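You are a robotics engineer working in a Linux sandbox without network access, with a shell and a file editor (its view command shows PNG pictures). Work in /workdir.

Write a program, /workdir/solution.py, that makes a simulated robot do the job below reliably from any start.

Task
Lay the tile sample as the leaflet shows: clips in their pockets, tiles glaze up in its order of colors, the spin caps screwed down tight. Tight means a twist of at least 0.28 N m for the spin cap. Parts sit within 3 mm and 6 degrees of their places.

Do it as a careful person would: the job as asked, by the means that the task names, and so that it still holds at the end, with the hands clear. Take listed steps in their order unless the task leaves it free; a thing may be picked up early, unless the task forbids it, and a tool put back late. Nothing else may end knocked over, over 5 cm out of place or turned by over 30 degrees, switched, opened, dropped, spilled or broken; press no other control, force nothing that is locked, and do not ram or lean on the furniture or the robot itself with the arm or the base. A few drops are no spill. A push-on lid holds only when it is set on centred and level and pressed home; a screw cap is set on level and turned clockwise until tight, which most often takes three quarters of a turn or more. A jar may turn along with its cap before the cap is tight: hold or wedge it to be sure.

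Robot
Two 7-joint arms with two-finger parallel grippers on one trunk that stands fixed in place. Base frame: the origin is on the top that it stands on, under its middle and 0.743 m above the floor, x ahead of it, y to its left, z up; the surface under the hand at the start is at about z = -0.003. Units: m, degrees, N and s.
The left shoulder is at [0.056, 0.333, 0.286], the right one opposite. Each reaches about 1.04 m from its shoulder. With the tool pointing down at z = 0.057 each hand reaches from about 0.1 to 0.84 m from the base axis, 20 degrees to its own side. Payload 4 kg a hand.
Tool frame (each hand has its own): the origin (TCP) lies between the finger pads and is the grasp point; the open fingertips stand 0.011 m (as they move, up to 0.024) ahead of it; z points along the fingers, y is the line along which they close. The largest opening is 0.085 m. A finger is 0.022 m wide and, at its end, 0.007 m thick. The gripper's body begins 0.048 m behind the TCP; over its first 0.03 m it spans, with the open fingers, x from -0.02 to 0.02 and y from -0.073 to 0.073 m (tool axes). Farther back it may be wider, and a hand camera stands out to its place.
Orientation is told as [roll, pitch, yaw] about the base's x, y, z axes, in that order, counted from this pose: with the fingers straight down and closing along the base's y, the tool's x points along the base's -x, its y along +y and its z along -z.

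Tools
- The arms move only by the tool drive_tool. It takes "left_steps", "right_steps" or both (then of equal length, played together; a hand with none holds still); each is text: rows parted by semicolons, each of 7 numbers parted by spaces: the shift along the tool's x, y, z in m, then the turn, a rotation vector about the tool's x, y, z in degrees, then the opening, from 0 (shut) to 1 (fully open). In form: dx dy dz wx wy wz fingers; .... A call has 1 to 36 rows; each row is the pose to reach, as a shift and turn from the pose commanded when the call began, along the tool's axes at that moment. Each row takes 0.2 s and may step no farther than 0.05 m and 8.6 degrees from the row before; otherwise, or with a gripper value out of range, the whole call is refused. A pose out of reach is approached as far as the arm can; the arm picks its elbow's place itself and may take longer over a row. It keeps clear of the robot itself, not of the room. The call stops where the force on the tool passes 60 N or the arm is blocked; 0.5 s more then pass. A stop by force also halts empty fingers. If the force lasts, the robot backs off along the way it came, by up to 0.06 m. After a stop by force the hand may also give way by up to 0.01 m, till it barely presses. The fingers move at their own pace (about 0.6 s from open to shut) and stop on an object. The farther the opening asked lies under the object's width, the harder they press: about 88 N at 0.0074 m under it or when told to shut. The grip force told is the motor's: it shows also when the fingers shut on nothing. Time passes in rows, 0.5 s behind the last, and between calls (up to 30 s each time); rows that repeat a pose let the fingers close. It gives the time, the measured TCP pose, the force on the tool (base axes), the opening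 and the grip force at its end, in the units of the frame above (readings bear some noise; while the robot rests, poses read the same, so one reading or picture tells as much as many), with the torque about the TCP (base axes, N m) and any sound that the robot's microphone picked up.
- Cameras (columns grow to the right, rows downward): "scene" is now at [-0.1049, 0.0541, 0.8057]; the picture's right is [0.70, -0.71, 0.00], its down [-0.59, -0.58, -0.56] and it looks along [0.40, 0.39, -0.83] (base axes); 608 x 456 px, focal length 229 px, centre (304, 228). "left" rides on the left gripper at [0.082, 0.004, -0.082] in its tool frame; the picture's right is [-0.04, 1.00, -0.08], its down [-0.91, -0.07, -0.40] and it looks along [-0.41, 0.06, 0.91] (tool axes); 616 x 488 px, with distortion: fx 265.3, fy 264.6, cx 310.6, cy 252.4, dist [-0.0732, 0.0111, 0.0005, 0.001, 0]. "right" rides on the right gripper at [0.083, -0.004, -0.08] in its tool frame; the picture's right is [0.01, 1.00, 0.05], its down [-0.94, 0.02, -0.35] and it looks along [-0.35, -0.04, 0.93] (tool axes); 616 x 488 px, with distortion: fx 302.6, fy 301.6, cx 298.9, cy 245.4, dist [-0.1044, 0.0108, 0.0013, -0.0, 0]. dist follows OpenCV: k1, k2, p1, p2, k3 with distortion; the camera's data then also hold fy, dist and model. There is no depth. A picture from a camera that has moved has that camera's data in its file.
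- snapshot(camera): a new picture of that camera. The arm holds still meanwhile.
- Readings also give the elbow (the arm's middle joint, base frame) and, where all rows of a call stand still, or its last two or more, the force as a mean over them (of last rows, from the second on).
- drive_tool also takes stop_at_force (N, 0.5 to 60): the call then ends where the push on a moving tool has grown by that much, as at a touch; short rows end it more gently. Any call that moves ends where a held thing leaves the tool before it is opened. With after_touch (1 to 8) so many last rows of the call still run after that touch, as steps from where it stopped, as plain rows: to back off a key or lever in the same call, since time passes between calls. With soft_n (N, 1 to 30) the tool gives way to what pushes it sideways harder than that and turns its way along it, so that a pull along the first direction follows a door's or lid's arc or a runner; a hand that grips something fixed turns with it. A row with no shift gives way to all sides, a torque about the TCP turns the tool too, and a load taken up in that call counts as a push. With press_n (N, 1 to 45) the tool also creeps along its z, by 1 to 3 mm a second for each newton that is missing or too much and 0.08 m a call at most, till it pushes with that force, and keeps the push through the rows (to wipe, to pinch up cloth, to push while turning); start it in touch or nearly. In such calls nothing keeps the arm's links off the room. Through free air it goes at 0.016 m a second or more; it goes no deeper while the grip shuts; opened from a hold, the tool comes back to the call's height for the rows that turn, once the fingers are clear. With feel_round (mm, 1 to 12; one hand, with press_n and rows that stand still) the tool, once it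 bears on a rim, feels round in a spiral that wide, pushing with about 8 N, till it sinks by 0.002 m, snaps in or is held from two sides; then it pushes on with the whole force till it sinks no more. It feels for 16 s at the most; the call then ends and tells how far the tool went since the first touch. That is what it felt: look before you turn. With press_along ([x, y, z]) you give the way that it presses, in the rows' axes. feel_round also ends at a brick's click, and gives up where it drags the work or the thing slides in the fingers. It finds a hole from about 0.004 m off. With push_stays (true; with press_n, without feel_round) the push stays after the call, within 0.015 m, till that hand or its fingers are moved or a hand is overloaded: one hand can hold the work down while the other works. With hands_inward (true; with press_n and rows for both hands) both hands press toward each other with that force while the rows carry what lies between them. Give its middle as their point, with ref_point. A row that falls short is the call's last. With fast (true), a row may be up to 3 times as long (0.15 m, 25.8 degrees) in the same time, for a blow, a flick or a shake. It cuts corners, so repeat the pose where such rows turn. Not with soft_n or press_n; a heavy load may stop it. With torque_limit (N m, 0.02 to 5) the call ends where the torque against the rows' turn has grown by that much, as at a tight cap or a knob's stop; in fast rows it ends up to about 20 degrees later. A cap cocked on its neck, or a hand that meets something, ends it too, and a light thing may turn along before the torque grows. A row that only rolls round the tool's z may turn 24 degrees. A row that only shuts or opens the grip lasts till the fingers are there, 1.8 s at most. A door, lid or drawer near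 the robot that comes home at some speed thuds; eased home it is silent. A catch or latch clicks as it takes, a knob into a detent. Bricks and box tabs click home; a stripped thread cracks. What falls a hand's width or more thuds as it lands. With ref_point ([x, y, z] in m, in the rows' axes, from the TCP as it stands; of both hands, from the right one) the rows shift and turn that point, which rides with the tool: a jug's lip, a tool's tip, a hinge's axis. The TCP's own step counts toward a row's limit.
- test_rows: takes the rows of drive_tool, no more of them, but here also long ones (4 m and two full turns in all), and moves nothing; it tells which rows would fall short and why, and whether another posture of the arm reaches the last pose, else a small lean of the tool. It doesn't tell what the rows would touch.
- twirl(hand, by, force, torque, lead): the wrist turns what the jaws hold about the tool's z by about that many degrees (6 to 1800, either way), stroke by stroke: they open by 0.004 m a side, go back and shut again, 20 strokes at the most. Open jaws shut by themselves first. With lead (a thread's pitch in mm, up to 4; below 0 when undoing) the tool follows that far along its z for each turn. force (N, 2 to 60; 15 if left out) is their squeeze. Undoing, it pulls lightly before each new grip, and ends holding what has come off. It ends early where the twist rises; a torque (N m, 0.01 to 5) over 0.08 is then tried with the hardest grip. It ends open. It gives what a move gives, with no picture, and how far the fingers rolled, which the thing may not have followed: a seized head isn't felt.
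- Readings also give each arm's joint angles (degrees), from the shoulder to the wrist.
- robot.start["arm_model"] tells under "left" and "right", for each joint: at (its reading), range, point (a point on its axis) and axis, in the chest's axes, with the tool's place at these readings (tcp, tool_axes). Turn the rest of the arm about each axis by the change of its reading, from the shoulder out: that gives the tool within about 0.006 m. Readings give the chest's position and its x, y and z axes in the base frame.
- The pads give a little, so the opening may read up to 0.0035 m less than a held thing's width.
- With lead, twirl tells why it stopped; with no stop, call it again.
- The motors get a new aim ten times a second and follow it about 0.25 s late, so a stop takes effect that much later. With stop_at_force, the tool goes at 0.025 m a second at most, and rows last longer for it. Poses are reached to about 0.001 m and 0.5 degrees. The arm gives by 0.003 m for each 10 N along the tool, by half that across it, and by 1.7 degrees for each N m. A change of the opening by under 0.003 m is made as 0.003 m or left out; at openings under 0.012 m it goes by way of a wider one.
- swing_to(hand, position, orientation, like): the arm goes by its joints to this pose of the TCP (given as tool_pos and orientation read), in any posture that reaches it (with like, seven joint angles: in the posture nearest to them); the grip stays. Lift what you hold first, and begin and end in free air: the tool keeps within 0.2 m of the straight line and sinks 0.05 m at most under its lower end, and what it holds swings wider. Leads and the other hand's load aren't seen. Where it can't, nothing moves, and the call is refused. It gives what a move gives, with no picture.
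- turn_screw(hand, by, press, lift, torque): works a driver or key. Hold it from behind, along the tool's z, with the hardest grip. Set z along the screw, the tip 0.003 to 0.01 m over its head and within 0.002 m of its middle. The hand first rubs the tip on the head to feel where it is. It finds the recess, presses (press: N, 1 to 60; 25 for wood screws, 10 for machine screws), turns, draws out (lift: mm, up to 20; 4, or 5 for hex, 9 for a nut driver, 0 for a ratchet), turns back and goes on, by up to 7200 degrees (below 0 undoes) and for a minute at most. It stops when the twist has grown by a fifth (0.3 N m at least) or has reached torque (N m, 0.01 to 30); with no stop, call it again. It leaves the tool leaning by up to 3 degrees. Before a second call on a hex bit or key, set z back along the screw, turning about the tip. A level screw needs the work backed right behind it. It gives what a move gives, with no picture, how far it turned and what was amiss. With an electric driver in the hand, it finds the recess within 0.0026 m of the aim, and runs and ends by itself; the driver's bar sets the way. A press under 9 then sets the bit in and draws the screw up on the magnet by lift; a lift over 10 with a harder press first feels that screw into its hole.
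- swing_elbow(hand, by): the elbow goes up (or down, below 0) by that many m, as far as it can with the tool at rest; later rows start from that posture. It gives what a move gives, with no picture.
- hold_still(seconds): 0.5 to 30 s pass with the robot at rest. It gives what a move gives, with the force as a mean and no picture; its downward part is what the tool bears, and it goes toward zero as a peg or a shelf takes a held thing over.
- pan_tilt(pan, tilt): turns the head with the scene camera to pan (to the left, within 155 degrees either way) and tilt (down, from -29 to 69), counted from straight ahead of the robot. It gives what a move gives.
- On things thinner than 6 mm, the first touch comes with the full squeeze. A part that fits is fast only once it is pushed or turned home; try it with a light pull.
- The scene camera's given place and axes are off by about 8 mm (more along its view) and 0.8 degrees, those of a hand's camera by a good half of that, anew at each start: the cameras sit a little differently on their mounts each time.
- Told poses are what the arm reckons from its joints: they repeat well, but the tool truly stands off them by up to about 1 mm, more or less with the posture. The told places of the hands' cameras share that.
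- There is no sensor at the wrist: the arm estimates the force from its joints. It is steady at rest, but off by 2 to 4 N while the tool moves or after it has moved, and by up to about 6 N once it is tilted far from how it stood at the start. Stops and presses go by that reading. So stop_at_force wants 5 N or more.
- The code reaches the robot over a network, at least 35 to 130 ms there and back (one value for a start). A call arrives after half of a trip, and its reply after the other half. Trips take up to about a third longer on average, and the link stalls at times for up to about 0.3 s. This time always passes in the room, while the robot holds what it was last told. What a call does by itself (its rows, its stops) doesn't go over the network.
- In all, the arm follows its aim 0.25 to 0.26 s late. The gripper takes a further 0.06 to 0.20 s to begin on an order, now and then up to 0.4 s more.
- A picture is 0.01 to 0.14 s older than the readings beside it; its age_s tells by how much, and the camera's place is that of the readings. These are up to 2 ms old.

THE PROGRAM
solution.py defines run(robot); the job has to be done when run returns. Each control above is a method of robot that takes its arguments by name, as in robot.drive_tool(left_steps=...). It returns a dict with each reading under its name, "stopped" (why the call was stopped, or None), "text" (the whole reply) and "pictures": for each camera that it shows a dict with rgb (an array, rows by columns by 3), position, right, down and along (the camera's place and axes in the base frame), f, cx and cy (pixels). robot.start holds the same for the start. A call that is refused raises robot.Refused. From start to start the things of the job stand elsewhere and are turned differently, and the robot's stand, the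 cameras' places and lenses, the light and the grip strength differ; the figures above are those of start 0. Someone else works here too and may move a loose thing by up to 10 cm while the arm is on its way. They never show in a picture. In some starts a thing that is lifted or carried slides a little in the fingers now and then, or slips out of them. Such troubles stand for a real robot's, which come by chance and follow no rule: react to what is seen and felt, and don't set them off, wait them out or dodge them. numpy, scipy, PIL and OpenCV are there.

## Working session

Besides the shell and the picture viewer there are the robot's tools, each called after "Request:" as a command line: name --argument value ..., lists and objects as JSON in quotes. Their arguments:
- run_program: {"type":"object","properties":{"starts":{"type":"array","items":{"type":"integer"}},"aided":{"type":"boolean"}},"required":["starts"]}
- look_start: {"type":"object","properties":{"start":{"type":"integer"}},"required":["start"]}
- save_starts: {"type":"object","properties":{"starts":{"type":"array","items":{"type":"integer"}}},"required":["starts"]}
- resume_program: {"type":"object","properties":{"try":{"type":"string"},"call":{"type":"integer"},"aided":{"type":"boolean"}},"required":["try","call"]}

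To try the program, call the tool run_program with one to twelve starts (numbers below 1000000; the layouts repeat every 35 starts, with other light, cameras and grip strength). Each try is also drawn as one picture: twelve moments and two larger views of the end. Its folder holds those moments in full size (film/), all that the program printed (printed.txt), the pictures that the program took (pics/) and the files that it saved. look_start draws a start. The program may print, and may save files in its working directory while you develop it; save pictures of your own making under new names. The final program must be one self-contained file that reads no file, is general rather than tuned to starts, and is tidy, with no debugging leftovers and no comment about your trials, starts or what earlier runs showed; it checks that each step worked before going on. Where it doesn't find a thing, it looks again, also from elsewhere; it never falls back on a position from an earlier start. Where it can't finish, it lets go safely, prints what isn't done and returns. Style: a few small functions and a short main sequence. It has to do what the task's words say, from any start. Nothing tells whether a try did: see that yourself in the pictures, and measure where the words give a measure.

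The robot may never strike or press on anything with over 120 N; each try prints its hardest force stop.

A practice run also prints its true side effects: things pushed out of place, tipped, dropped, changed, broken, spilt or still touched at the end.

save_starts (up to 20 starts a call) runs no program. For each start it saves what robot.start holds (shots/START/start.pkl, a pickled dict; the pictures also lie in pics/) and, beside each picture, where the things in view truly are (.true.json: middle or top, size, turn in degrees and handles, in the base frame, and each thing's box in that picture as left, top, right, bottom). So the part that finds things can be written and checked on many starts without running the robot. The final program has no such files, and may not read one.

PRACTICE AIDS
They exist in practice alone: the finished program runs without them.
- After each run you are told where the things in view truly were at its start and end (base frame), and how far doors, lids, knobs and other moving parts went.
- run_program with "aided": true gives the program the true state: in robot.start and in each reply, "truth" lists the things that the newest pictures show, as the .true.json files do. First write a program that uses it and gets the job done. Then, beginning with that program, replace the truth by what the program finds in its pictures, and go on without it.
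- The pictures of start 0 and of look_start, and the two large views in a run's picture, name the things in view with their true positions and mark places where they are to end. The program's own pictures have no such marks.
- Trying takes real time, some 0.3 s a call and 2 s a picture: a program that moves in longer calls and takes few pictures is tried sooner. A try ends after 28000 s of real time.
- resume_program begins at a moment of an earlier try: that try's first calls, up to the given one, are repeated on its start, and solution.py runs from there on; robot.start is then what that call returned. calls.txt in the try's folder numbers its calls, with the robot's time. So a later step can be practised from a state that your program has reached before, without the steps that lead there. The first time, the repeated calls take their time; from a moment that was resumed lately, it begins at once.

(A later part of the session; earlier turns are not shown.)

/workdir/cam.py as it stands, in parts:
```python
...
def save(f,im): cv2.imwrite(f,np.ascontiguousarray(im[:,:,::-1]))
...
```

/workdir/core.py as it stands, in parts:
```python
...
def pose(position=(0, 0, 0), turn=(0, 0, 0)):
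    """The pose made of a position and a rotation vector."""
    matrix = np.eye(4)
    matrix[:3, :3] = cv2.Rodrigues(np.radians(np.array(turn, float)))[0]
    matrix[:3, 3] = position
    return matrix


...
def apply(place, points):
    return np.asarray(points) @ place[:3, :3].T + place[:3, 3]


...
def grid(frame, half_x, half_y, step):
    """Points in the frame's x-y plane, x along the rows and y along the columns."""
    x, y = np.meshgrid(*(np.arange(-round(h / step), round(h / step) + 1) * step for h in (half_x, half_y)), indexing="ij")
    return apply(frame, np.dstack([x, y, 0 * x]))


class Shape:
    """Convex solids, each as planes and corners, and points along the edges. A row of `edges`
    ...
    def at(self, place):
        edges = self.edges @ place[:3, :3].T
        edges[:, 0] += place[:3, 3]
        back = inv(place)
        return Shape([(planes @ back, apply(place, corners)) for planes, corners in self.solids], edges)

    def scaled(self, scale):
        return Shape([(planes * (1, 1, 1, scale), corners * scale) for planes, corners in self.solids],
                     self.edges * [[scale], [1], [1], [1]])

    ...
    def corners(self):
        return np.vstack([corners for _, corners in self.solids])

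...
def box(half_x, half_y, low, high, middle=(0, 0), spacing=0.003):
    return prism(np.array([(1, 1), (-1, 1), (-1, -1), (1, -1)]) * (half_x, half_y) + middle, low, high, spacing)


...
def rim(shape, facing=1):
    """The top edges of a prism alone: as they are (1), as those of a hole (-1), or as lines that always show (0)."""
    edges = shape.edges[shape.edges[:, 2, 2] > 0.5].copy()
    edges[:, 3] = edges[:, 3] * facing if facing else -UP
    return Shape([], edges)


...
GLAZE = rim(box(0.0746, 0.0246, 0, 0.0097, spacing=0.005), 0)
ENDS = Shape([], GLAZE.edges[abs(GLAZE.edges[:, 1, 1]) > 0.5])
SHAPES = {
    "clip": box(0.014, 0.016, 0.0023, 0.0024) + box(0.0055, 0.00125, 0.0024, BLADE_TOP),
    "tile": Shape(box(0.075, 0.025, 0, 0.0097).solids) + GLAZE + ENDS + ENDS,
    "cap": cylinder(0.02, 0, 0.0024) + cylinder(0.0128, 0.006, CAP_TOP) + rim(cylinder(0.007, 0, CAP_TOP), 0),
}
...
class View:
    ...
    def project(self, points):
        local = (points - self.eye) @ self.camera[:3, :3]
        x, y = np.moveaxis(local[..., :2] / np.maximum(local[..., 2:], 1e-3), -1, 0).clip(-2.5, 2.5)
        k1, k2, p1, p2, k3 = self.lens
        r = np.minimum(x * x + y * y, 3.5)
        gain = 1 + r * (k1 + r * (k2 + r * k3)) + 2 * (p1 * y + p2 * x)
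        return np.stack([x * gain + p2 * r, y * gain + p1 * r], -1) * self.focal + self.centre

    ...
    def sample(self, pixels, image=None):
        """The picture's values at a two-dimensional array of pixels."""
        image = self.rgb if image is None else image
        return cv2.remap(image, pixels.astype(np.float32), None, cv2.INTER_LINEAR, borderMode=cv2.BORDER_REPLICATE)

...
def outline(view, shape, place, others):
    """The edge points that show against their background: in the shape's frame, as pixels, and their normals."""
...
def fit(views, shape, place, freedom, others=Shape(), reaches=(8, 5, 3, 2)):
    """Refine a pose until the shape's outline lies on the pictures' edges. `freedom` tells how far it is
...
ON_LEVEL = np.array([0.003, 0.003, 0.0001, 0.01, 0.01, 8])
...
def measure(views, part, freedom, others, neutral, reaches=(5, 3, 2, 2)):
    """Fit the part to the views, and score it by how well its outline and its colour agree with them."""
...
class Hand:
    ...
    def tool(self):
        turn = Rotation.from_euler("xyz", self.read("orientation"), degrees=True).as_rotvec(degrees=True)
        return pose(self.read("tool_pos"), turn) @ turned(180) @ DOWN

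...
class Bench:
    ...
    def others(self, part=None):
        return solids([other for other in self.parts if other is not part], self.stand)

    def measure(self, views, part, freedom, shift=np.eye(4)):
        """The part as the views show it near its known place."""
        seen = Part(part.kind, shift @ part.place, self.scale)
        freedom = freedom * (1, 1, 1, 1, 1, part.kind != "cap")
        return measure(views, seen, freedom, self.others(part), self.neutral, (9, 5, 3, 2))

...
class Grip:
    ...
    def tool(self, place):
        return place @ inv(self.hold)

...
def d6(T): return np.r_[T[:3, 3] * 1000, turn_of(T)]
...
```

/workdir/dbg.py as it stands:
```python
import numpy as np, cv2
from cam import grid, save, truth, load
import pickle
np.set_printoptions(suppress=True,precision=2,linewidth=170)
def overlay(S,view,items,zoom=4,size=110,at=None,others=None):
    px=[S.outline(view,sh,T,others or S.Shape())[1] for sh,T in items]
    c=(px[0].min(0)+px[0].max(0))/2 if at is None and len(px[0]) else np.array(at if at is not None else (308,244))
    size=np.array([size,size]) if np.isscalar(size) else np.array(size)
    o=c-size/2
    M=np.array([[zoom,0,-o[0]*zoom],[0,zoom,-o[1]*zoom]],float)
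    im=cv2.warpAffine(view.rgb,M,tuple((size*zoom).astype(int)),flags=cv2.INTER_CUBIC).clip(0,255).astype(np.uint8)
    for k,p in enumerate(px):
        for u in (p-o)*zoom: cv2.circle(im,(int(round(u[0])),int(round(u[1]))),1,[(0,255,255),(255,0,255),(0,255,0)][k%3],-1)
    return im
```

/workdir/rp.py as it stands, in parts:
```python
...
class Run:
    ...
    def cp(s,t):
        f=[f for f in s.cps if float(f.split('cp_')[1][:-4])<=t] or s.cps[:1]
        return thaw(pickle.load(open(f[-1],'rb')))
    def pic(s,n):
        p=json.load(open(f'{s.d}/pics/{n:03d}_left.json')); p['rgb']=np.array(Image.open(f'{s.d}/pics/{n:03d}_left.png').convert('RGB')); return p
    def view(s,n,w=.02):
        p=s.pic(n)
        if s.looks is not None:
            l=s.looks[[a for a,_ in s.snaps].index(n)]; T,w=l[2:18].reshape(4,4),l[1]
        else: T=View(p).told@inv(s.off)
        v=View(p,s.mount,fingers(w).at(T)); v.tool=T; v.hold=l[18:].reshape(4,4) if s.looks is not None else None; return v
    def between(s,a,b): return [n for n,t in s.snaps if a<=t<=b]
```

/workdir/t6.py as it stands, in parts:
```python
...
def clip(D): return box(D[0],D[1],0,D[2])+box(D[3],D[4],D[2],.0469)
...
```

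```bash
cd /workdir && cat ds.py | head -40; cat > t38.py <<'E'
from rp import *
r=Run('034_start26'); h,b=r.cp(800)
p=[p for p in b.parts if p.name=='green tile'][0]
ns=r.between(793,860); print(ns)
o=Image.new('RGB',(1232,976))
for i,n in enumerate(ns[2:5]):
    v=r.view(n)
    im=np.uint8(np.clip(v.rgb/255,0,1)**.7*255).copy()
    if i<2:
        for dx in range(-24,25,6):
            hold=v.hold@pose((dx/1e3,0,0))
            pl,s=fit([v],p.shape.at(hold),v.tool,np.array([0.004, 0.0003, 0.004, 0.3, 8, 0.3]),b.others(p),(14,8,5,3,2))
            print(n,dx,round(s,2),d6(inv(v.tool@v.hold)@pl@hold))
        for q in outline(v,p.shape,v.tool@v.hold,Shape())[1]: cv2.circle(im,tuple(np.int32(q+.5)),1,(255,0,0),-1)
    else:
        for dx in range(-24,25,6):
            p.place=b.seats[3].place@pose((dx/1e3,0,0))
            s=b.measure([v],p,np.array((0.002, 0.002, 0.0005, 0.5, 0.5, 3)))
            print(n,dx,round(s.score,2),d6(inv(b.seats[3].place)@s.place))
        for q in outline(v,p.shape,b.seats[3].place,Shape())[1]: cv2.circle(im,tuple(np.int32(q+.5)),1,(255,0,0),-1)
    o.paste(Image.fromarray(im),(i%2*616,i//2*488))
o.save('o.png')
E
python t38.py
```

```text
import pickle,sys,time,glob
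from cam import save, grid as mgrid
from dbg import overlay
import core as S
from core import *
np.set_printoptions(suppress=True,precision=2,linewidth=200)
KS=sorted(int(f[5:-4]) for f in glob.glob('data/*.pkl'))
def kind(t): return 'tile' if 'sample' in t['name'] else 'clip' if 'leveling' in t['name'] else 'cap' if 'spin' in t['name'] else None
def load(k):
    D=pickle.load(open(f'data/{k}.pkl','rb')); B,s,M,P=pickle.load(open(f'data/{k}.cal','rb'))
    mk=lambda tag:[View(v,M,fingers(v['w']).at(v['T'])) for v in D['views'] if v['tag']==tag]
    T=[]
    for t in D['truth']:
        if not any(u['name']==t['name'] and norm(np.subtract(u['centre'],t['centre']))<.01 for u in T): T.append(t)
    return mk('survey'),mk('calib'),B,s,P,T
[829, 836, 840, 854, 859, 874]
840 -24 0.27 [-28.87   0.33  18.41   0.19  13.96  -0.18]
840 -18 0.22 [-24.19   0.28  17.73   0.17  15.97  -0.19]
840 -12 0.27 [-15.84   0.16  -3.27   0.11   3.77  -0.08]
840 -6 0.03 [-17.1    0.13   9.54   0.05  18.79  -0.07]
840 0 0.04 [-11.77   0.13   8.     0.05  19.13  -0.07]
840 6 0.29 [-2.5   0.13 -6.85  0.12  8.69 -0.07]
840 12 0.3 [24.5   0.05  3.59  0.03 -6.11 -0.01]
840 18 0.33 [21.2   0.16 -4.93  0.09  4.45  0.03]
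840 24 0.34 [20.69  0.12 -7.25  0.07  6.37  0.01]
854 -24 0.81 [-3.26  0.14 -0.21  0.    0.   -0.12]
854 -18 0.81 [-2.97  0.18 -0.11  0.04 -0.04 -0.08]
854 -12 0.81 [-2.85  0.19 -0.08  0.06 -0.07 -0.07]
854 -6 0.81 [-2.8   0.19 -0.06  0.06 -0.07 -0.07]
854 0 0.84 [ 0.37  0.16  0.14  0.09  0.21 -0.05]
854 6 0.84 [6.51 0.12 0.56 0.09 0.82 0.01]
854 12 0.7 [9.22 0.11 0.85 0.1  1.   0.1 ]
854 18 0.49 [13.48  0.17  1.13  0.1   1.47  0.04]
854 24 0.42 [19.98  0.21  1.38  0.11  2.27 -0.11]
859 -24 0.29 [-23.22   0.71  -0.15  -0.09  -0.1   -0.07]
859 -18 0.32 [-20.16   0.87   0.02   0.    -0.11  -0.09]
859 -12 0.14 [-10.36   1.12   0.08  -0.01   0.02   0.1 ]
859 -6 0.38 [-6.54  0.79 -0.04 -0.07 -0.06 -0.12]
859 0 0.1 [-0.01  1.7  -0.09  0.   -0.23  0.87]
859 6 0.15 [ 6.26  2.69 -0.25  0.13  0.11  1.49]
859 12 0.2 [13.8   4.66  0.21  0.29 -0.01  0.1 ]
859 18 0.2 [18.74  1.14  0.21  0.32 -0.27  0.07]
859 24 0.18 [19.72  2.33 -0.38  0.57 -0.34  0.83]
```

View /workdir/o.png

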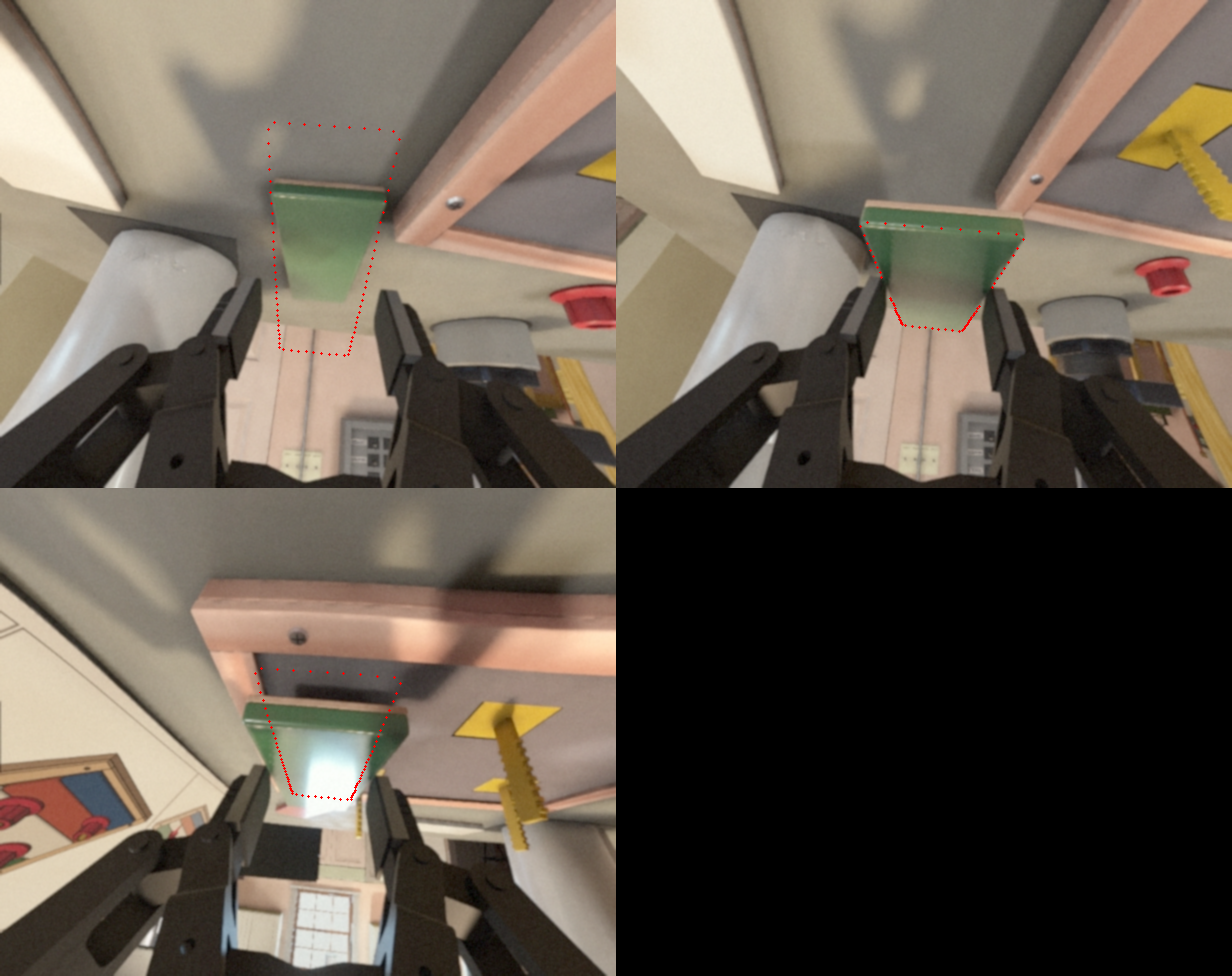

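```bash
cd /workdir && grep -H SLID runs/0[23]*/log.txt | cut -c6-150; ls runs | wc -l; df -h /workdir | tail -1; nproc
```

```text
027_start37/log.txt:  held 1.0 [0.5 -0.1 0.6 0.0 2.2 -0.1] 4.1 0.0467 SLID
027_start38/log.txt:  held 0.92 [3.5 -0.1 -1.4 0.0 -3.2 -0.1] 3.9 0.0032 SLID
027_start38/log.txt:  held 0.86 [3.1 -0.2 -2.3 0.2 -2.6 -0.1] 4.0 0.0136 SLID
027_start38/log.txt:  held 0.91 [-2.5 -0.1 2.1 0.2 -0.1 0.2] 3.5 0.0525 SLID
027_start42/log.txt:  held 0.97 [-3.0 0.0 2.3 -0.3 -0.0 -0.0] 3.9 0.046 SLID
027_start45/log.txt:  held 0.93 [0.9 -0.0 3.5 0.0 -0.4 -0.0] 3.7 0.0027 SLID
030_start0/log.txt:  held 0.84 [0.0 -0.1 -1.7 0.1 2.9 -0.0] 3.6 0.0139 SLID
030_start3/log.txt:  held 0.88 [3.9 0.0 -1.9 0.0 -3.5 0.0] 4.6 0.0032 SLID
030_start3/log.txt:  held 0.8 [2.8 -0.0 -2.0 0.1 -2.7 -0.0] 3.6 0.0136 SLID
030_start3/log.txt:  held 0.76 [8.3 -0.2 -7.3 0.3 2.3 -0.2] 13.1 0.0524 SLID
030_start3/log.txt:  held 0.09 [-0.6 0.1 2.1 -0.0 -2.8 0.1] 5.7 0.0524 SLID
030_start3/log.txt:  held 0.45 [-1.7 -0.4 -3.6 0.1 -3.1 -0.2] 10.8 0.0423 SLID
030_start3/log.txt:  held 0.62 [-4.9 0.1 -3.1 -0.1 -18.5 -0.4] 46.1 0.0524 SLID
030_start3/log.txt:  held 0.73 [-1.8 -0.2 -2.1 -0.1 -16.8 -0.5] 39.7 0.0524 SLID
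030_start42/log.txt:  held 0.99 [-2.8 0.1 1.9 0.0 -0.1 -0.2] 3.5 0.046 SLID
030_start45/log.txt:  held 0.95 [2.5 0.1 -0.6 0.0 1.3 0.1] 3.7 0.0472 SLID
030_start45/log.txt:  held 0.93 [-2.7 -0.1 3.3 0.1 -0.5 -0.1] 4.6 0.0472 SLID
031_start0/log.txt:  held 0.87 [0.3 -0.0 -1.3 0.0 3.5 -0.0] 3.9 0.0139 SLID
031_start16/log.txt:  held 0.92 [3.3 0.1 -1.6 -0.0 -3.4 0.0] 3.8 0.0028 SLID
031_start3/log.txt:  held 0.9 [3.3 0.1 -1.5 -0.1 -3.4 0.1] 3.7 0.0032 SLID
031_start3/log.txt:  held 0.88 [7.5 0.0 -5.0 0.4 1.9 0.3] 10.8 0.0524 SLID
031_start30/log.txt:  held 0.93 [-1.1 0.2 1.5 -0.1 -2.4 0.1] 5.6 0.0476 SLID
031_start32/log.txt:  held 0.96 [1.6 -0.2 2.1 0.1 2.6 -0.0] 6.1 0.0464 SLID
031_start32/log.txt:  held 0.97 [1.9 -0.3 1.0 0.1 1.7 -0.1] 4.6 0.0464 SLID
031_start32/log.txt:  held 0.93 [1.3 0.0 0.4 -0.0 2.7 -0.1] 5.0 0.0464 SLID
031_start33/log.txt:  held 0.87 [-0.7 0.1 -0.8 -0.1 5.9 -0.0] 4.5 0.0132 SLID
031_start33/log.txt:  held 0.89 [3.5 0.0 -1.4 0.0 2.2 0.0] 6.2 0.0508 SLID
031_start9/log.txt:  held 0.94 [3.8 -0.0 -1.8 0.0 -3.3 0.1] 4.4 0.0032 SLID
032_start0/log.txt:  held 0.77 [0.6 -0.1 -1.1 0.0 3.6 -0.0] 4.0 0.0139 SLID
032_start10/log.txt:  held 0.97 [1.3 -0.1 0.3 -0.0 3.3 -0.3] 6.1 0.0473 SLID
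032_start16/log.txt:  held 1.0 [1.7 0.2 8.1 -0.1 -2.0 0.0] 8.8 0.0028 SLID
032_start16/log.txt:  held 0.92 [3.2 0.0 -1.7 0.0 -3.2 0.0] 3.7 0.0028 SLID
032_start30/log.txt:  held 0.92 [3.4 0.0 -1.4 -0.1 -4.0 0.0] 3.7 0.0028 SLID
032_start30/log.txt:  held 0.96 [3.5 0.2 -0.6 -0.2 2.0 -0.0] 5.6 0.0476 SLID
032_start6/log.txt:  held 0.98 [1.1 -0.6 2.3 0.2 -1.7 0.1] 3.6 0.0473 SLID
032_start7/log.txt:  held 0.93 [-2.7 -0.1 2.2 0.1 0.0 0.1] 3.5 0.0459 SLID
032_start9/log.txt:  held 0.92 [3.5 0.1 -2.1 -0.2 -3.3 0.1] 4.3 0.0032 SLID
033_start17/log.txt:  held 0.92 [3.4 0.1 -1.4 -0.1 -3.2 0.0] 3.8 0.0028 SLID
033_start17/log.txt:  held 0.91 [4.0 -0.1 -2.3 0.1 -3.5 -0.0] 4.7 0.0028 SLID
033_start22/log.txt:  held 0.62 [-3.7 -0.0 -2.7 0.0 -9.5 -0.0] 11.5 0.0011 SLID
033_start22/log.txt:  held 0.17 [-2.3 -0.0 -1.4 0.0 -6.2 0.0] 7.2 0.0011 SLID
033_start22/log.txt:  held 0.55 [-3.6 -0.3 -2.6 0.1 -1.6 0.0] 7.2 0.0502 SLID
033_start22/log.txt:  held 0.73 [-2.1 -0.2 2.7 0.0 -0.4 -0.0] 3.7 0.0277 SLID
034_start17/log.txt:  held 0.92 [3.5 -0.2 -1.2 0.1 -3.2 -0.1] 3.7 0.0028 SLID
034_start17/log.txt:  held 0.9 [3.6 -0.1 -2.5 0.1 -3.6 -0.0] 4.6 0.0028 SLID
034_start17/log.txt:  held 0.95 [2.8 0.0 0.8 -0.0 2.5 -0.0] 6.6 0.05 SLID
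034_start17/log.txt:  held 0.91 [2.8 0.1 -0.3 -0.1 1.7 -0.0] 4.8 0.05 SLID
034_start23/log.txt:  held 0.67 [0.1 0.2 -3.4 -0.1 2.1 0.3] 6.3 0.0512 SLID
034_start26/log.txt:  held 0.67 [4.9 0.2 -4.3 -0.2 2.8 -0.2] 9.1 0.0468 SLID
034_start26/log.txt:  held 0.55 [1.8 -0.2 1.4 0.1 -2.2 -0.3] 4.4 0.0468 SLID
034_start27/log.txt:  held 0.74 [0.5 0.2 -3.8 -0.1 -1.0 0.0] 4.3 0.0029 SLID
034_start34/log.txt:  held 0.34 [4.4 0.0 -3.6 -0.0 -4.7 -0.0] 7.5 0.0284 SLID
107
/dev/vda        252G  7.6G   74G  10% /
2
```

```bash
cd /workdir && cat > t39.py <<'E'
from rp import *
o=Image.new('RGB',(1200,750))
r=Run('034_start26'); h,b=r.cp(800); s=b.scale; print(s)
p=[p for p in b.parts if p.name=='green tile'][0]
for i,n in enumerate((836,840,854)):
    v=r.view(n); T=v.tool@v.hold if n>850 else b.measure([v],p,ON_LEVEL).place
    e=apply(inv(T),v.eye); print(e); sg=np.sign(e[0])
    G=grid(T@pose((sg*0.075*s,0,0.005*s),(0,90,0)),.012*s,.03*s,.0001*s); im=np.uint8(np.clip(v.sample(v.project(G))/255,0,1)**.7*255).copy()
    for z in (0,5,10): im[120-(z-5)*10,::8]=(255,0,0)
    o.paste(Image.fromarray(im),(0,i*250))
    v=r.view(n)
    q=np.int32(v.project(apply(T,np.array([sg*.075*s,0,0.005])))); c=r.pic(n)['rgb'][q[1]-40:q[1]+40,q[0]-100:q[0]+100]
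    o.paste(Image.fromarray(c).resize((600,240),Image.BICUBIC),(600,i*250))
o.save('o.png')
E
python t39.py; cat t8.py
```

```text
0.9386779902071858
[0.17 0.   0.1 ]
[0.15 0.   0.07]
[0.13 0.   0.05]
from ds import *
for k in [int(a) for a in sys.argv[1:]] or KS:
    V,C,B,s,P,T=load(k); L=raised(B,-BOARD_HEIGHT*s); t0=time.time()
    stand,cols=read_leaflet(V,P)
    t=[t for t in T if t['name']=='tile leaflet'][0]; c=apply(inv(pose(t['centre'],(0,0,t['yaw']))),stand.corners())
    G=grid(L,.15,.3,.005); m=middle_value([v.colours(G) for v in V]); n=np.nanmedian(m[FRAME.scaled(s).at(B).distance(G)>.01],0)
    parts=find_parts(V,[c+' tile' for c in GLAZES]+['clip','cap']*3,L,s,n,stand); out=[]
    for p in parts:
        t=min((t for t in T if kind(t)==p.kind),key=lambda t:norm(p.place[:2,3]-t['centre'][:2]))
        out.append([norm(p.place[:2,3]-t['centre'][:2])*1e3,abs(p.place[2,3]-L[2,3])*1e3,abs(wrap(heading(p.place[:,0])-t['yaw'],180))*(p.kind!='cap'),tilt_of(p.place),-p.score])
    out=np.array(out); pickle.dump((stand,parts,n),open(f"data/{k}.parts","wb"))
    print(k,len(parts),'leaf',((abs(c).max(0))*2e3).round(0),"".join(c[0] for c in cols),*[out[[p.kind==kk for p in parts]].max(0).round(2) for kk in SHAPES],'%.0fs'%(time.time()-t0))
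```

View /workdir/o.png

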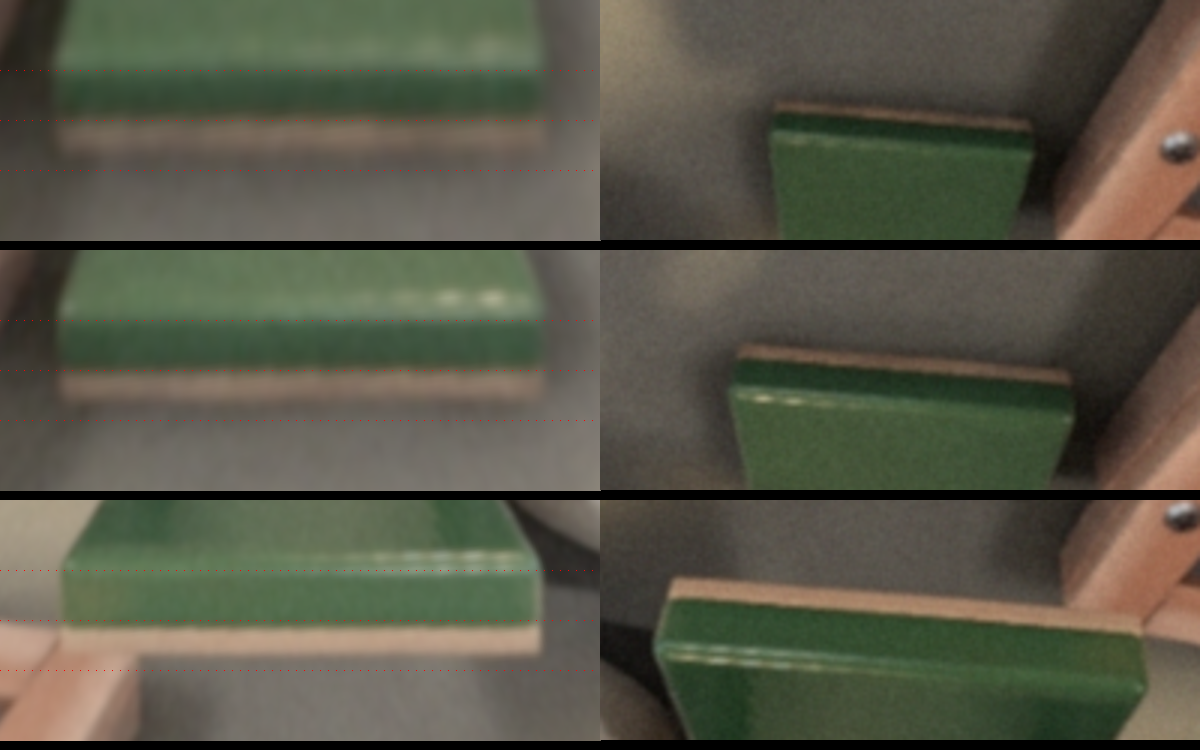

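```bash
cd /workdir && cat > t40.py <<'E'
from rp import *
def ends(z,hx=0.075): 
    g=rim(box(hx,0.0246,0,z,spacing=0.005),0); return Shape([],g.edges[abs(g.edges[:,1,1])>.5])
OLD=SHAPES['tile']; NEW=Shape(box(0.075, 0.025, 0, 0.0097).solids)+GLAZE+ENDS+ends(.0047)+ends(.0018)
fr=np.array([0.004, 0.0003, 0.004, 0.3, 8, 0.3]); A=[]
for d in sorted(glob.glob('runs/03*')):
    if not glob.glob(d+'/cp_*') or not os.path.exists(d+'/looks.txt'): continue
    r=Run(d[5:]); h,b=r.cp(0); s=b.scale
    for (n,t),l in zip(r.snaps,r.looks):
        if abs(l[1]-.05*s)<.001 and abs(l[18+7])<.002:
            v=r.view(n); out=[]
            for M in (OLD,NEW):
                sh=M.scaled(s).at(v.hold)
                _,st=fit([v],sh,v.tool,fr/4,Shape(),(3,2))
                pl,q=fit([v],sh,v.tool,fr,Shape(),(14,8,5,3,2)); sl=inv(v.tool)@pl
                out+=[st,q,norm(apply(sl,sh.corners())-sh.corners(),axis=1).max()*1e3,(inv(v.hold)@sl@v.hold)[0,3]*1e3]
            A.append(out)
            if max(out[2],out[6])>3.5: print(d[5:],n,round(t),'pitch',round(np.degrees(np.arcsin(-v.hold[0,2]))),np.array(out[:4]),np.array(out[4:]))
A=np.array(A); print(len(A),np.median(A,0),np.percentile(abs(A),90,0),np.percentile(A,10,0))
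E
python t40.py
```

```text
030_start3 672 724 pitch 40 [  0.6    0.69  13.74 -12.91] [ 0.56  0.48  2.62 -0.98]
030_start3 2051 2518 pitch 35 [ 0.08  0.7  54.98 -3.55] [0.12 0.19 4.89 1.5 ]
030_start3 2053 2520 pitch 35 [ 0.08  0.67 55.29 -8.46] [  0.1    0.56  55.46 -10.08]
030_start3 2210 2779 pitch 30 [ 0.09  0.62 46.12  9.48] [ 0.12  0.68 45.95  5.14]
030_start3 2305 2904 pitch 30 [ 0.09  0.73 39.67 -6.94] [ 0.13  0.82 38.89 -6.11]
030_start3 2308 2906 pitch 13 [ 0.48  0.81 11.8  -1.26] [ 0.6   0.68 11.61 -3.16]
030_start41 394 381 pitch -5 [ 0.83  0.93  1.4  -0.96] [ 0.82  0.96  4.19 -1.9 ]
030_start42 505 571 pitch 35 [ 1.    0.99  3.5  -3.41] [ 1.    1.    0.76 -0.29]
030_start45 560 620 pitch 10 [0.93 0.95 3.71 3.22] [0.8  0.76 3.26 2.35]
030_start45 622 701 pitch 29 [ 0.96  0.93  4.61 -4.21] [ 0.86  0.82  1.24 -0.75]
031_start3 851 1011 pitch 30 [ 0.44  0.88 10.79  9.97] [0.44 0.61 9.63 8.75]
031_start30 490 626 pitch -5 [0.98 0.93 5.6  2.19] [0.98 0.94 5.57 2.19]
031_start32 465 537 pitch 5 [0.68 0.95 6.07 2.64] [0.74 0.94 6.42 1.52]
031_start32 637 694 pitch 5 [0.77 0.97 4.56 2.62] [0.8  0.79 4.58 2.63]
031_start32 718 808 pitch 5 [0.94 0.93 5.03 2.53] [0.86 0.79 5.38 0.99]
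031_start33 698 826 pitch 25 [1.   0.89 6.19 4.93] [1.   0.72 6.23 4.93]
031_start6 412 404 pitch -5 [0.91 0.99 4.35 0.4 ] [ 0.82  0.95  2.94 -0.98]
032_start10 659 798 pitch 10 [0.73 0.97 6.08 2.88] [0.49 0.86 4.57 0.13]
032_start30 642 819 pitch 15 [0.65 0.96 5.61 4.52] [0.86 0.78 5.53 4.4 ]
032_start6 409 418 pitch -5 [0.84 0.98 3.65 0.5 ] [ 0.8   0.95  3.53 -1.44]
032_start7 456 499 pitch 35 [ 0.93  0.93  3.53 -3.43] [ 0.92  0.93  0.91 -0.66]
033_start22 651 754 pitch 35 [0.22 0.55 7.23 2.27] [ 0.29  0.44  7.61 -1.23]
034_start17 689 725 pitch 5 [0.56 0.95 6.59 3.96] [0.55 0.76 6.63 4.06]
034_start17 1161 1115 pitch 15 [0.76 0.91 4.77 3.66] [0.8  0.73 4.76 3.65]
034_start23 468 495 pitch 0 [ 0.52  0.67  6.31 -1.08] [ 0.61  0.69  5.97 -1.02]
034_start26 859 834 pitch 35 [0.31 0.67 9.08 7.99] [ 0.34  0.56  8.7  -1.03]
034_start26 1013 1058 pitch 0 [ 0.52  0.55  4.39 -0.74] [ 0.52  0.59  4.37 -0.76]
378 [ 0.94  0.97  1.17 -0.03  0.88  0.89  1.01 -0.09] [1.   1.   2.43 1.77 0.98 0.99 2.1  1.41] [ 0.8   0.88  0.63 -1.27  0.74  0.77  0.59 -0.99]
```

```bash
cd /workdir && cat > t41.py <<'E'
from rp import *
def ends(z,hx=0.075): 
    g=rim(box(hx,0.0246,0,z,spacing=0.005),0); return Shape([],g.edges[abs(g.edges[:,1,1])>.5])
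OLD=SHAPES['tile']; NEW=Shape(box(0.075, 0.025, 0, 0.0097).solids)+GLAZE+ENDS+ends(.0047)+ends(.0018)
fr=np.array([0.004, 0.0003, 0.004, 0.3, 8, 0.3]); o=Image.new('RGB',(1380,1000))
for i,(d,n) in enumerate((('031_start3',851),('031_start33',698),('032_start30',642),('034_start17',689),('034_start26',859),('032_start10',659))):
    r=Run(d); h,b=r.cp(0); s=b.scale; v=r.view(n); sh=NEW.scaled(s).at(v.hold)
    pl,q=fit([v],sh,v.tool,fr,Shape(),(14,8,5,3,2))
    im=cv2.resize(np.uint8((r.pic(n)['rgb']/255)**.7*255),None,fx=2,fy=2,interpolation=cv2.INTER_CUBIC)
    for T,c in ((v.tool,(255,0,0)),(pl,(0,0,255))):
        P=outline(v,sh,T,Shape())[1]
        for q in P: cv2.circle(im,tuple(np.int32(2*q+1)),1,c,-1)
    c=np.int32(P.min(0)+P.max(0)); o.paste(Image.fromarray(im).crop((c[0]-230,c[1]-260,c[0]+230,c[1]+240)),(i%3*460,i//3*500))
o.save('o.png')
E
python t41.py
```

```text
(no output)
```

View /workdir/o.png

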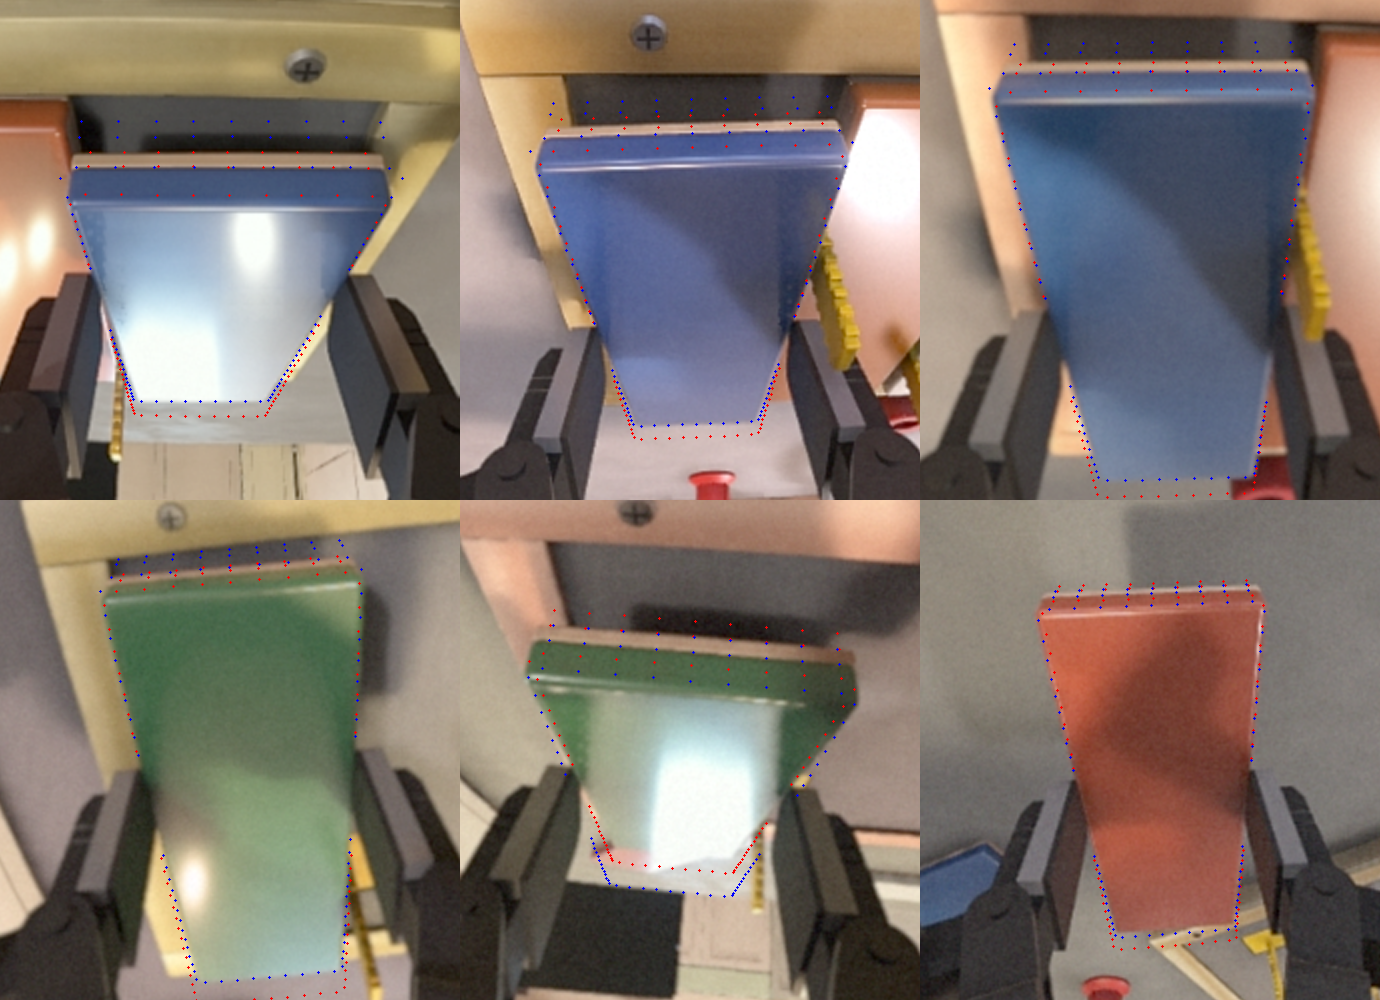

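```bash
cd /workdir && cat > t42.py <<'E'
from rp import *
def ends(z,hx=0.075): 
    g=rim(box(hx,0.0246,0,z,spacing=0.005),0); return Shape([],g.edges[abs(g.edges[:,1,1])>.5])
NEW=Shape(box(0.075, 0.025, 0, 0.0097).solids)+GLAZE+ENDS+ends(.0047)+ends(.0018)
fr=np.array([0.004, 0.0003, 0.004, 0.3, 8, 0.3]); o=Image.new('RGB',(1380,1000)); k=0
E=[('031_start3',851),('031_start33',698),('032_start30',642),('034_start17',689),('034_start26',859),('032_start10',659),('030_start3',672),('030_start41',394),('030_start42',505),('030_start45',560),('031_start30',490),('031_start32',465),('031_start32',637),('031_start32',718),('032_start6',409),('033_start22',651),('034_start17',1161),('034_start23',468),('034_start26',1013),('030_start3',2305)]
for i,(d,n) in enumerate(E):
    r=Run(d); h,b=r.cp(0); s=b.scale; v=r.view(n); sh=NEW.scaled(s).at(v.hold); t0=time.time()
    F=[fit([v],sh,v.tool,fr,Shape(),(14,8,5,3,2))]
    F+=[fit([v],sh,v.tool@pose((x,0,z),(0,a,0)),fr,Shape(),(5,3,2)) for x in (0,-.003,.003) for z in (0,.003) for a in (0,-3,3,-6,6)]
    mv=lambda pl:norm(apply(inv(v.tool)@pl,sh.corners())-sh.corners(),axis=1).max()*1e3
    pl,q=max(F,key=lambda f:f[1]-.004*mv(f[0]))
    print(d,n,round(F[0][1],2),round(F[1][1],2),round(q,2),d6(inv(v.tool)@pl),round(mv(pl),1),d6(inv(v.tool@v.hold)@pl@v.hold)[[0,2,4]],round(time.time()-t0,1))
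    if i<6:
        im=cv2.resize(np.uint8((r.pic(n)['rgb']/255)**.7*255),None,fx=2,fy=2,interpolation=cv2.INTER_CUBIC)
        P=outline(v,sh,pl,Shape())[1]
        for q in P: cv2.circle(im,tuple(np.int32(2*q+1)),1,(255,0,0),-1)
        c=np.int32(P.min(0)+P.max(0)); o.paste(Image.fromarray(im).crop((c[0]-230,c[1]-260,c[0]+230,c[1]+240)),(i%3*460,i//3*500))
o.save('o.png')
E
python t42.py
```

```text
031_start3 851 0.61 0.68 0.85 [-2.93  0.18  2.02 -0.1   2.9  -0.22] 7.0 [-2.04 -2.52 -2.9 ] 0.2
031_start33 698 0.72 1.0 1.0 [-0.54  0.07  1.08 -0.05  2.78 -0.08] 5.1 [ 0.5  -1.4  -2.78] 0.2
032_start30 642 0.78 0.89 0.92 [ 0.38  0.22  0.61 -0.12  2.63 -0.  ] 4.8 [ 1.54 -1.25 -2.63] 0.2
034_start17 689 0.76 0.66 0.88 [-1.06  0.07  1.24 -0.02  3.58  0.09] 7.1 [ 0.58 -2.36 -3.58] 0.2
034_start26 859 0.56 0.36 0.75 [-4.33  0.    3.36  0.15  3.74  0.18] 7.7 [-3.54 -1.93 -3.74] 0.2
032_start10 659 0.86 0.65 0.94 [-1.22 -0.1   1.09 -0.03  3.92 -0.29] 6.5 [ 0.56 -1.6  -3.92] 0.2
030_start3 672 0.48 0.48 0.88 [-3.86  0.19  3.19  0.01  3.57 -0.2 ] 8.0 [ 3.16 -2.15  3.57] 0.2
030_start41 394 0.96 0.9 0.96 [-1.61 -0.73  2.58  0.35 -1.08 -0.22] 4.2 [-1.9  -2.16  1.08] 0.2
030_start42 505 1.0 1.0 1.0 [-0.01  0.12  0.07 -0.01 -0.35 -0.14] 0.7 [-0.23  0.17  0.35] 0.2
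030_start45 560 0.76 0.77 0.85 [-0.76 -0.    0.24  0.09  2.28  0.2 ] 3.4 [ 0.33 -0.55 -2.28] 0.2
031_start30 490 0.94 1.0 1.0 [ 0.26  0.25  1.25 -0.11 -2.91  0.05] 5.5 [ 1.06 -1.73 -2.91] 0.2
031_start32 465 0.94 0.78 0.96 [ 0.3  -0.23  2.51  0.08  3.   -0.  ] 6.4 [ 1.52 -2.53 -3.  ] 0.2
031_start32 637 0.79 0.81 0.84 [-2.04 -0.32  1.82  0.16  2.96  0.04] 6.0 [-0.79 -2.17 -2.96] 0.2
031_start32 718 0.79 0.79 0.86 [-1.32  0.06  1.18 -0.04  3.35 -0.15] 5.8 [ 0.2  -1.63 -3.35] 0.2
032_start6 409 0.95 0.95 0.98 [-1.12 -0.57  2.12  0.24 -1.02  0.09] 3.4 [-1.4  -1.69  1.02] 0.2
033_start22 651 0.44 0.44 0.85 [-2.6  -0.09  3.44  0.01  4.21 -0.08] 8.3 [ 1.9  -2.4   4.21] 0.2
034_start17 1161 0.73 0.81 0.84 [-2.44 -0.04  1.85  0.02  2.68  0.17] 5.6 [-1.47 -1.7  -2.68] 0.2
034_start23 468 0.69 0.73 0.73 [ 0.04  0.07 -1.92 -0.05  1.13  0.04] 3.5 [-0.55  1.9   1.13] 0.2
034_start26 1013 0.59 0.59 0.7 [ 1.6  -0.18  1.39  0.08 -2.13 -0.32] 4.2 [-0.6  -1.38 -2.13] 0.2
030_start3 2305 0.82 0.42 0.82 [ -0.16   0.13  -1.17  -0.28 -17.22  -0.17] 38.9 [-6.11 15.52 17.22] 0.2
```

View /workdir/o.png

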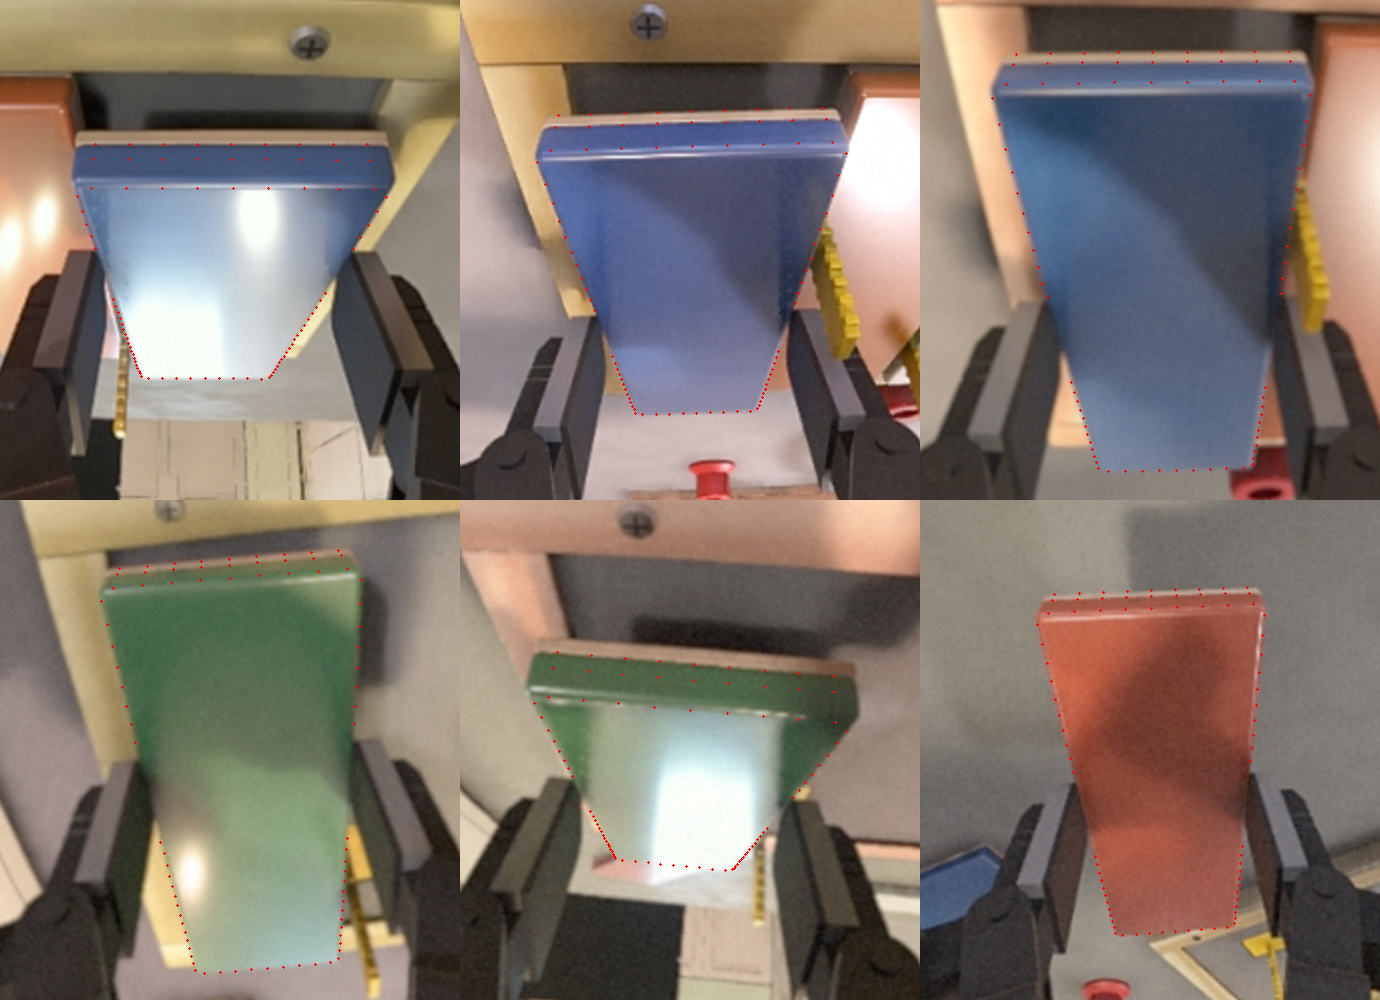

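```bash
cd /workdir && sed -i 's/^NEW=.*/SIL=rim(box(0.0746,0.0246,0,0.0097,spacing=0.005)); SIL=Shape([],SIL.edges[abs(SIL.edges[:,1,1])>.5]); SIDES=Shape([],GLAZE.edges[abs(GLAZE.edges[:,1,1])<.5]); NEW=Shape(box(0.075, 0.025, 0, 0.0097).solids)+SIDES+SIL+SIL+ends(.0047)+ends(.0047)+ends(.0018)/' t42.py && python t42.py
```

```text
031_start3 851 0.78 0.84 0.99 [ 0.68  0.12 -0.33 -0.05  2.54 -0.14] 5.9 [ 2.06 -2.02 -2.54] 0.3
031_start33 698 1.0 1.0 1.0 [-0.48  0.07  1.01 -0.05  2.8  -0.07] 5.1 [ 0.6  -1.37 -2.8 ] 0.3
032_start30 642 0.99 0.99 0.99 [ 0.43  0.23  0.54 -0.15  2.88  0.08] 5.2 [ 1.73 -1.23 -2.88] 0.3
034_start17 689 0.97 0.97 0.99 [-1.07  0.05  1.39  0.    3.6   0.09] 7.3 [ 0.56 -2.53 -3.6 ] 0.3
034_start26 859 0.73 0.49 0.83 [-1.06  0.05  0.67  0.15  3.46  0.1 ] 5.8 [ 0.53 -1.47 -3.46] 0.3
032_start10 659 0.96 0.96 0.99 [-1.24 -0.09  1.08 -0.03  4.04 -0.27] 6.7 [ 0.6  -1.61 -4.04] 0.2
030_start3 672 0.64 0.63 0.89 [ 0.85  0.11 -1.27 -0.01  3.29 -0.2 ] 7.0 [-3.16 -1.59  3.29] 0.2
030_start41 394 0.91 0.91 0.98 [-4.41 -0.72  2.2   0.32 -1.09 -0.21] 5.9 [-4.73 -2.01  1.09] 0.2
030_start42 505 0.97 0.97 0.98 [ 0.06  0.13  0.19 -0.05 -0.43 -0.03] 0.7 [-0.27  0.08  0.43] 0.2
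030_start45 560 0.85 0.85 0.96 [-0.67  0.    0.32  0.08  2.29  0.2 ] 3.5 [ 0.41 -0.65 -2.29] 0.2
031_start30 490 0.98 0.98 1.0 [ 0.09  0.21  1.64 -0.1  -2.45  0.11] 5.3 [ 0.98 -2.05 -2.45] 0.2
031_start32 465 0.87 0.85 0.96 [-3.07 -0.24  3.26  0.11  3.43 -0.02] 7.5 [-1.69 -2.99 -3.43] 0.2
031_start32 637 0.79 0.81 0.86 [-3.9  -0.33  1.91  0.16  2.6   0.05] 6.2 [-2.82 -2.04 -2.6 ] 0.2
031_start32 718 0.93 0.85 0.97 [-1.85 -0.03  1.62  0.02  4.15  0.02] 7.3 [ 0.03 -2.15 -4.15] 0.2
032_start6 409 0.88 0.88 0.95 [-4.36 -0.59  1.74  0.21 -1.15  0.1 ] 5.7 [-4.73 -1.52  1.15] 0.2
033_start22 651 0.71 0.47 0.88 [ 0.69 -0.04  0.69  0.12  3.83 -0.05] 7.4 [-2.18 -1.95  3.83] 0.2
034_start17 1161 0.99 0.99 1.0 [-0.08 -0.01  1.55  0.11  3.32  0.17] 6.7 [ 1.21 -2.15 -3.32] 0.2
034_start23 468 0.68 0.7 0.77 [ 0.62  0.25  2.88 -0.08 -2.63 -0.37] 6.4 [ 0.57 -2.81 -2.63] 0.2
034_start26 1013 0.75 0.75 0.82 [-0.38 -0.16  1.2   0.07 -1.69 -0.2 ] 3.5 [ 1.16 -1.2  -1.69] 0.2
030_start3 2305 0.96 0.85 0.99 [  5.33   0.03  -1.98  -0.18 -16.37  -0.01] 35.0 [-0.73 12.72 16.37] 0.2
```

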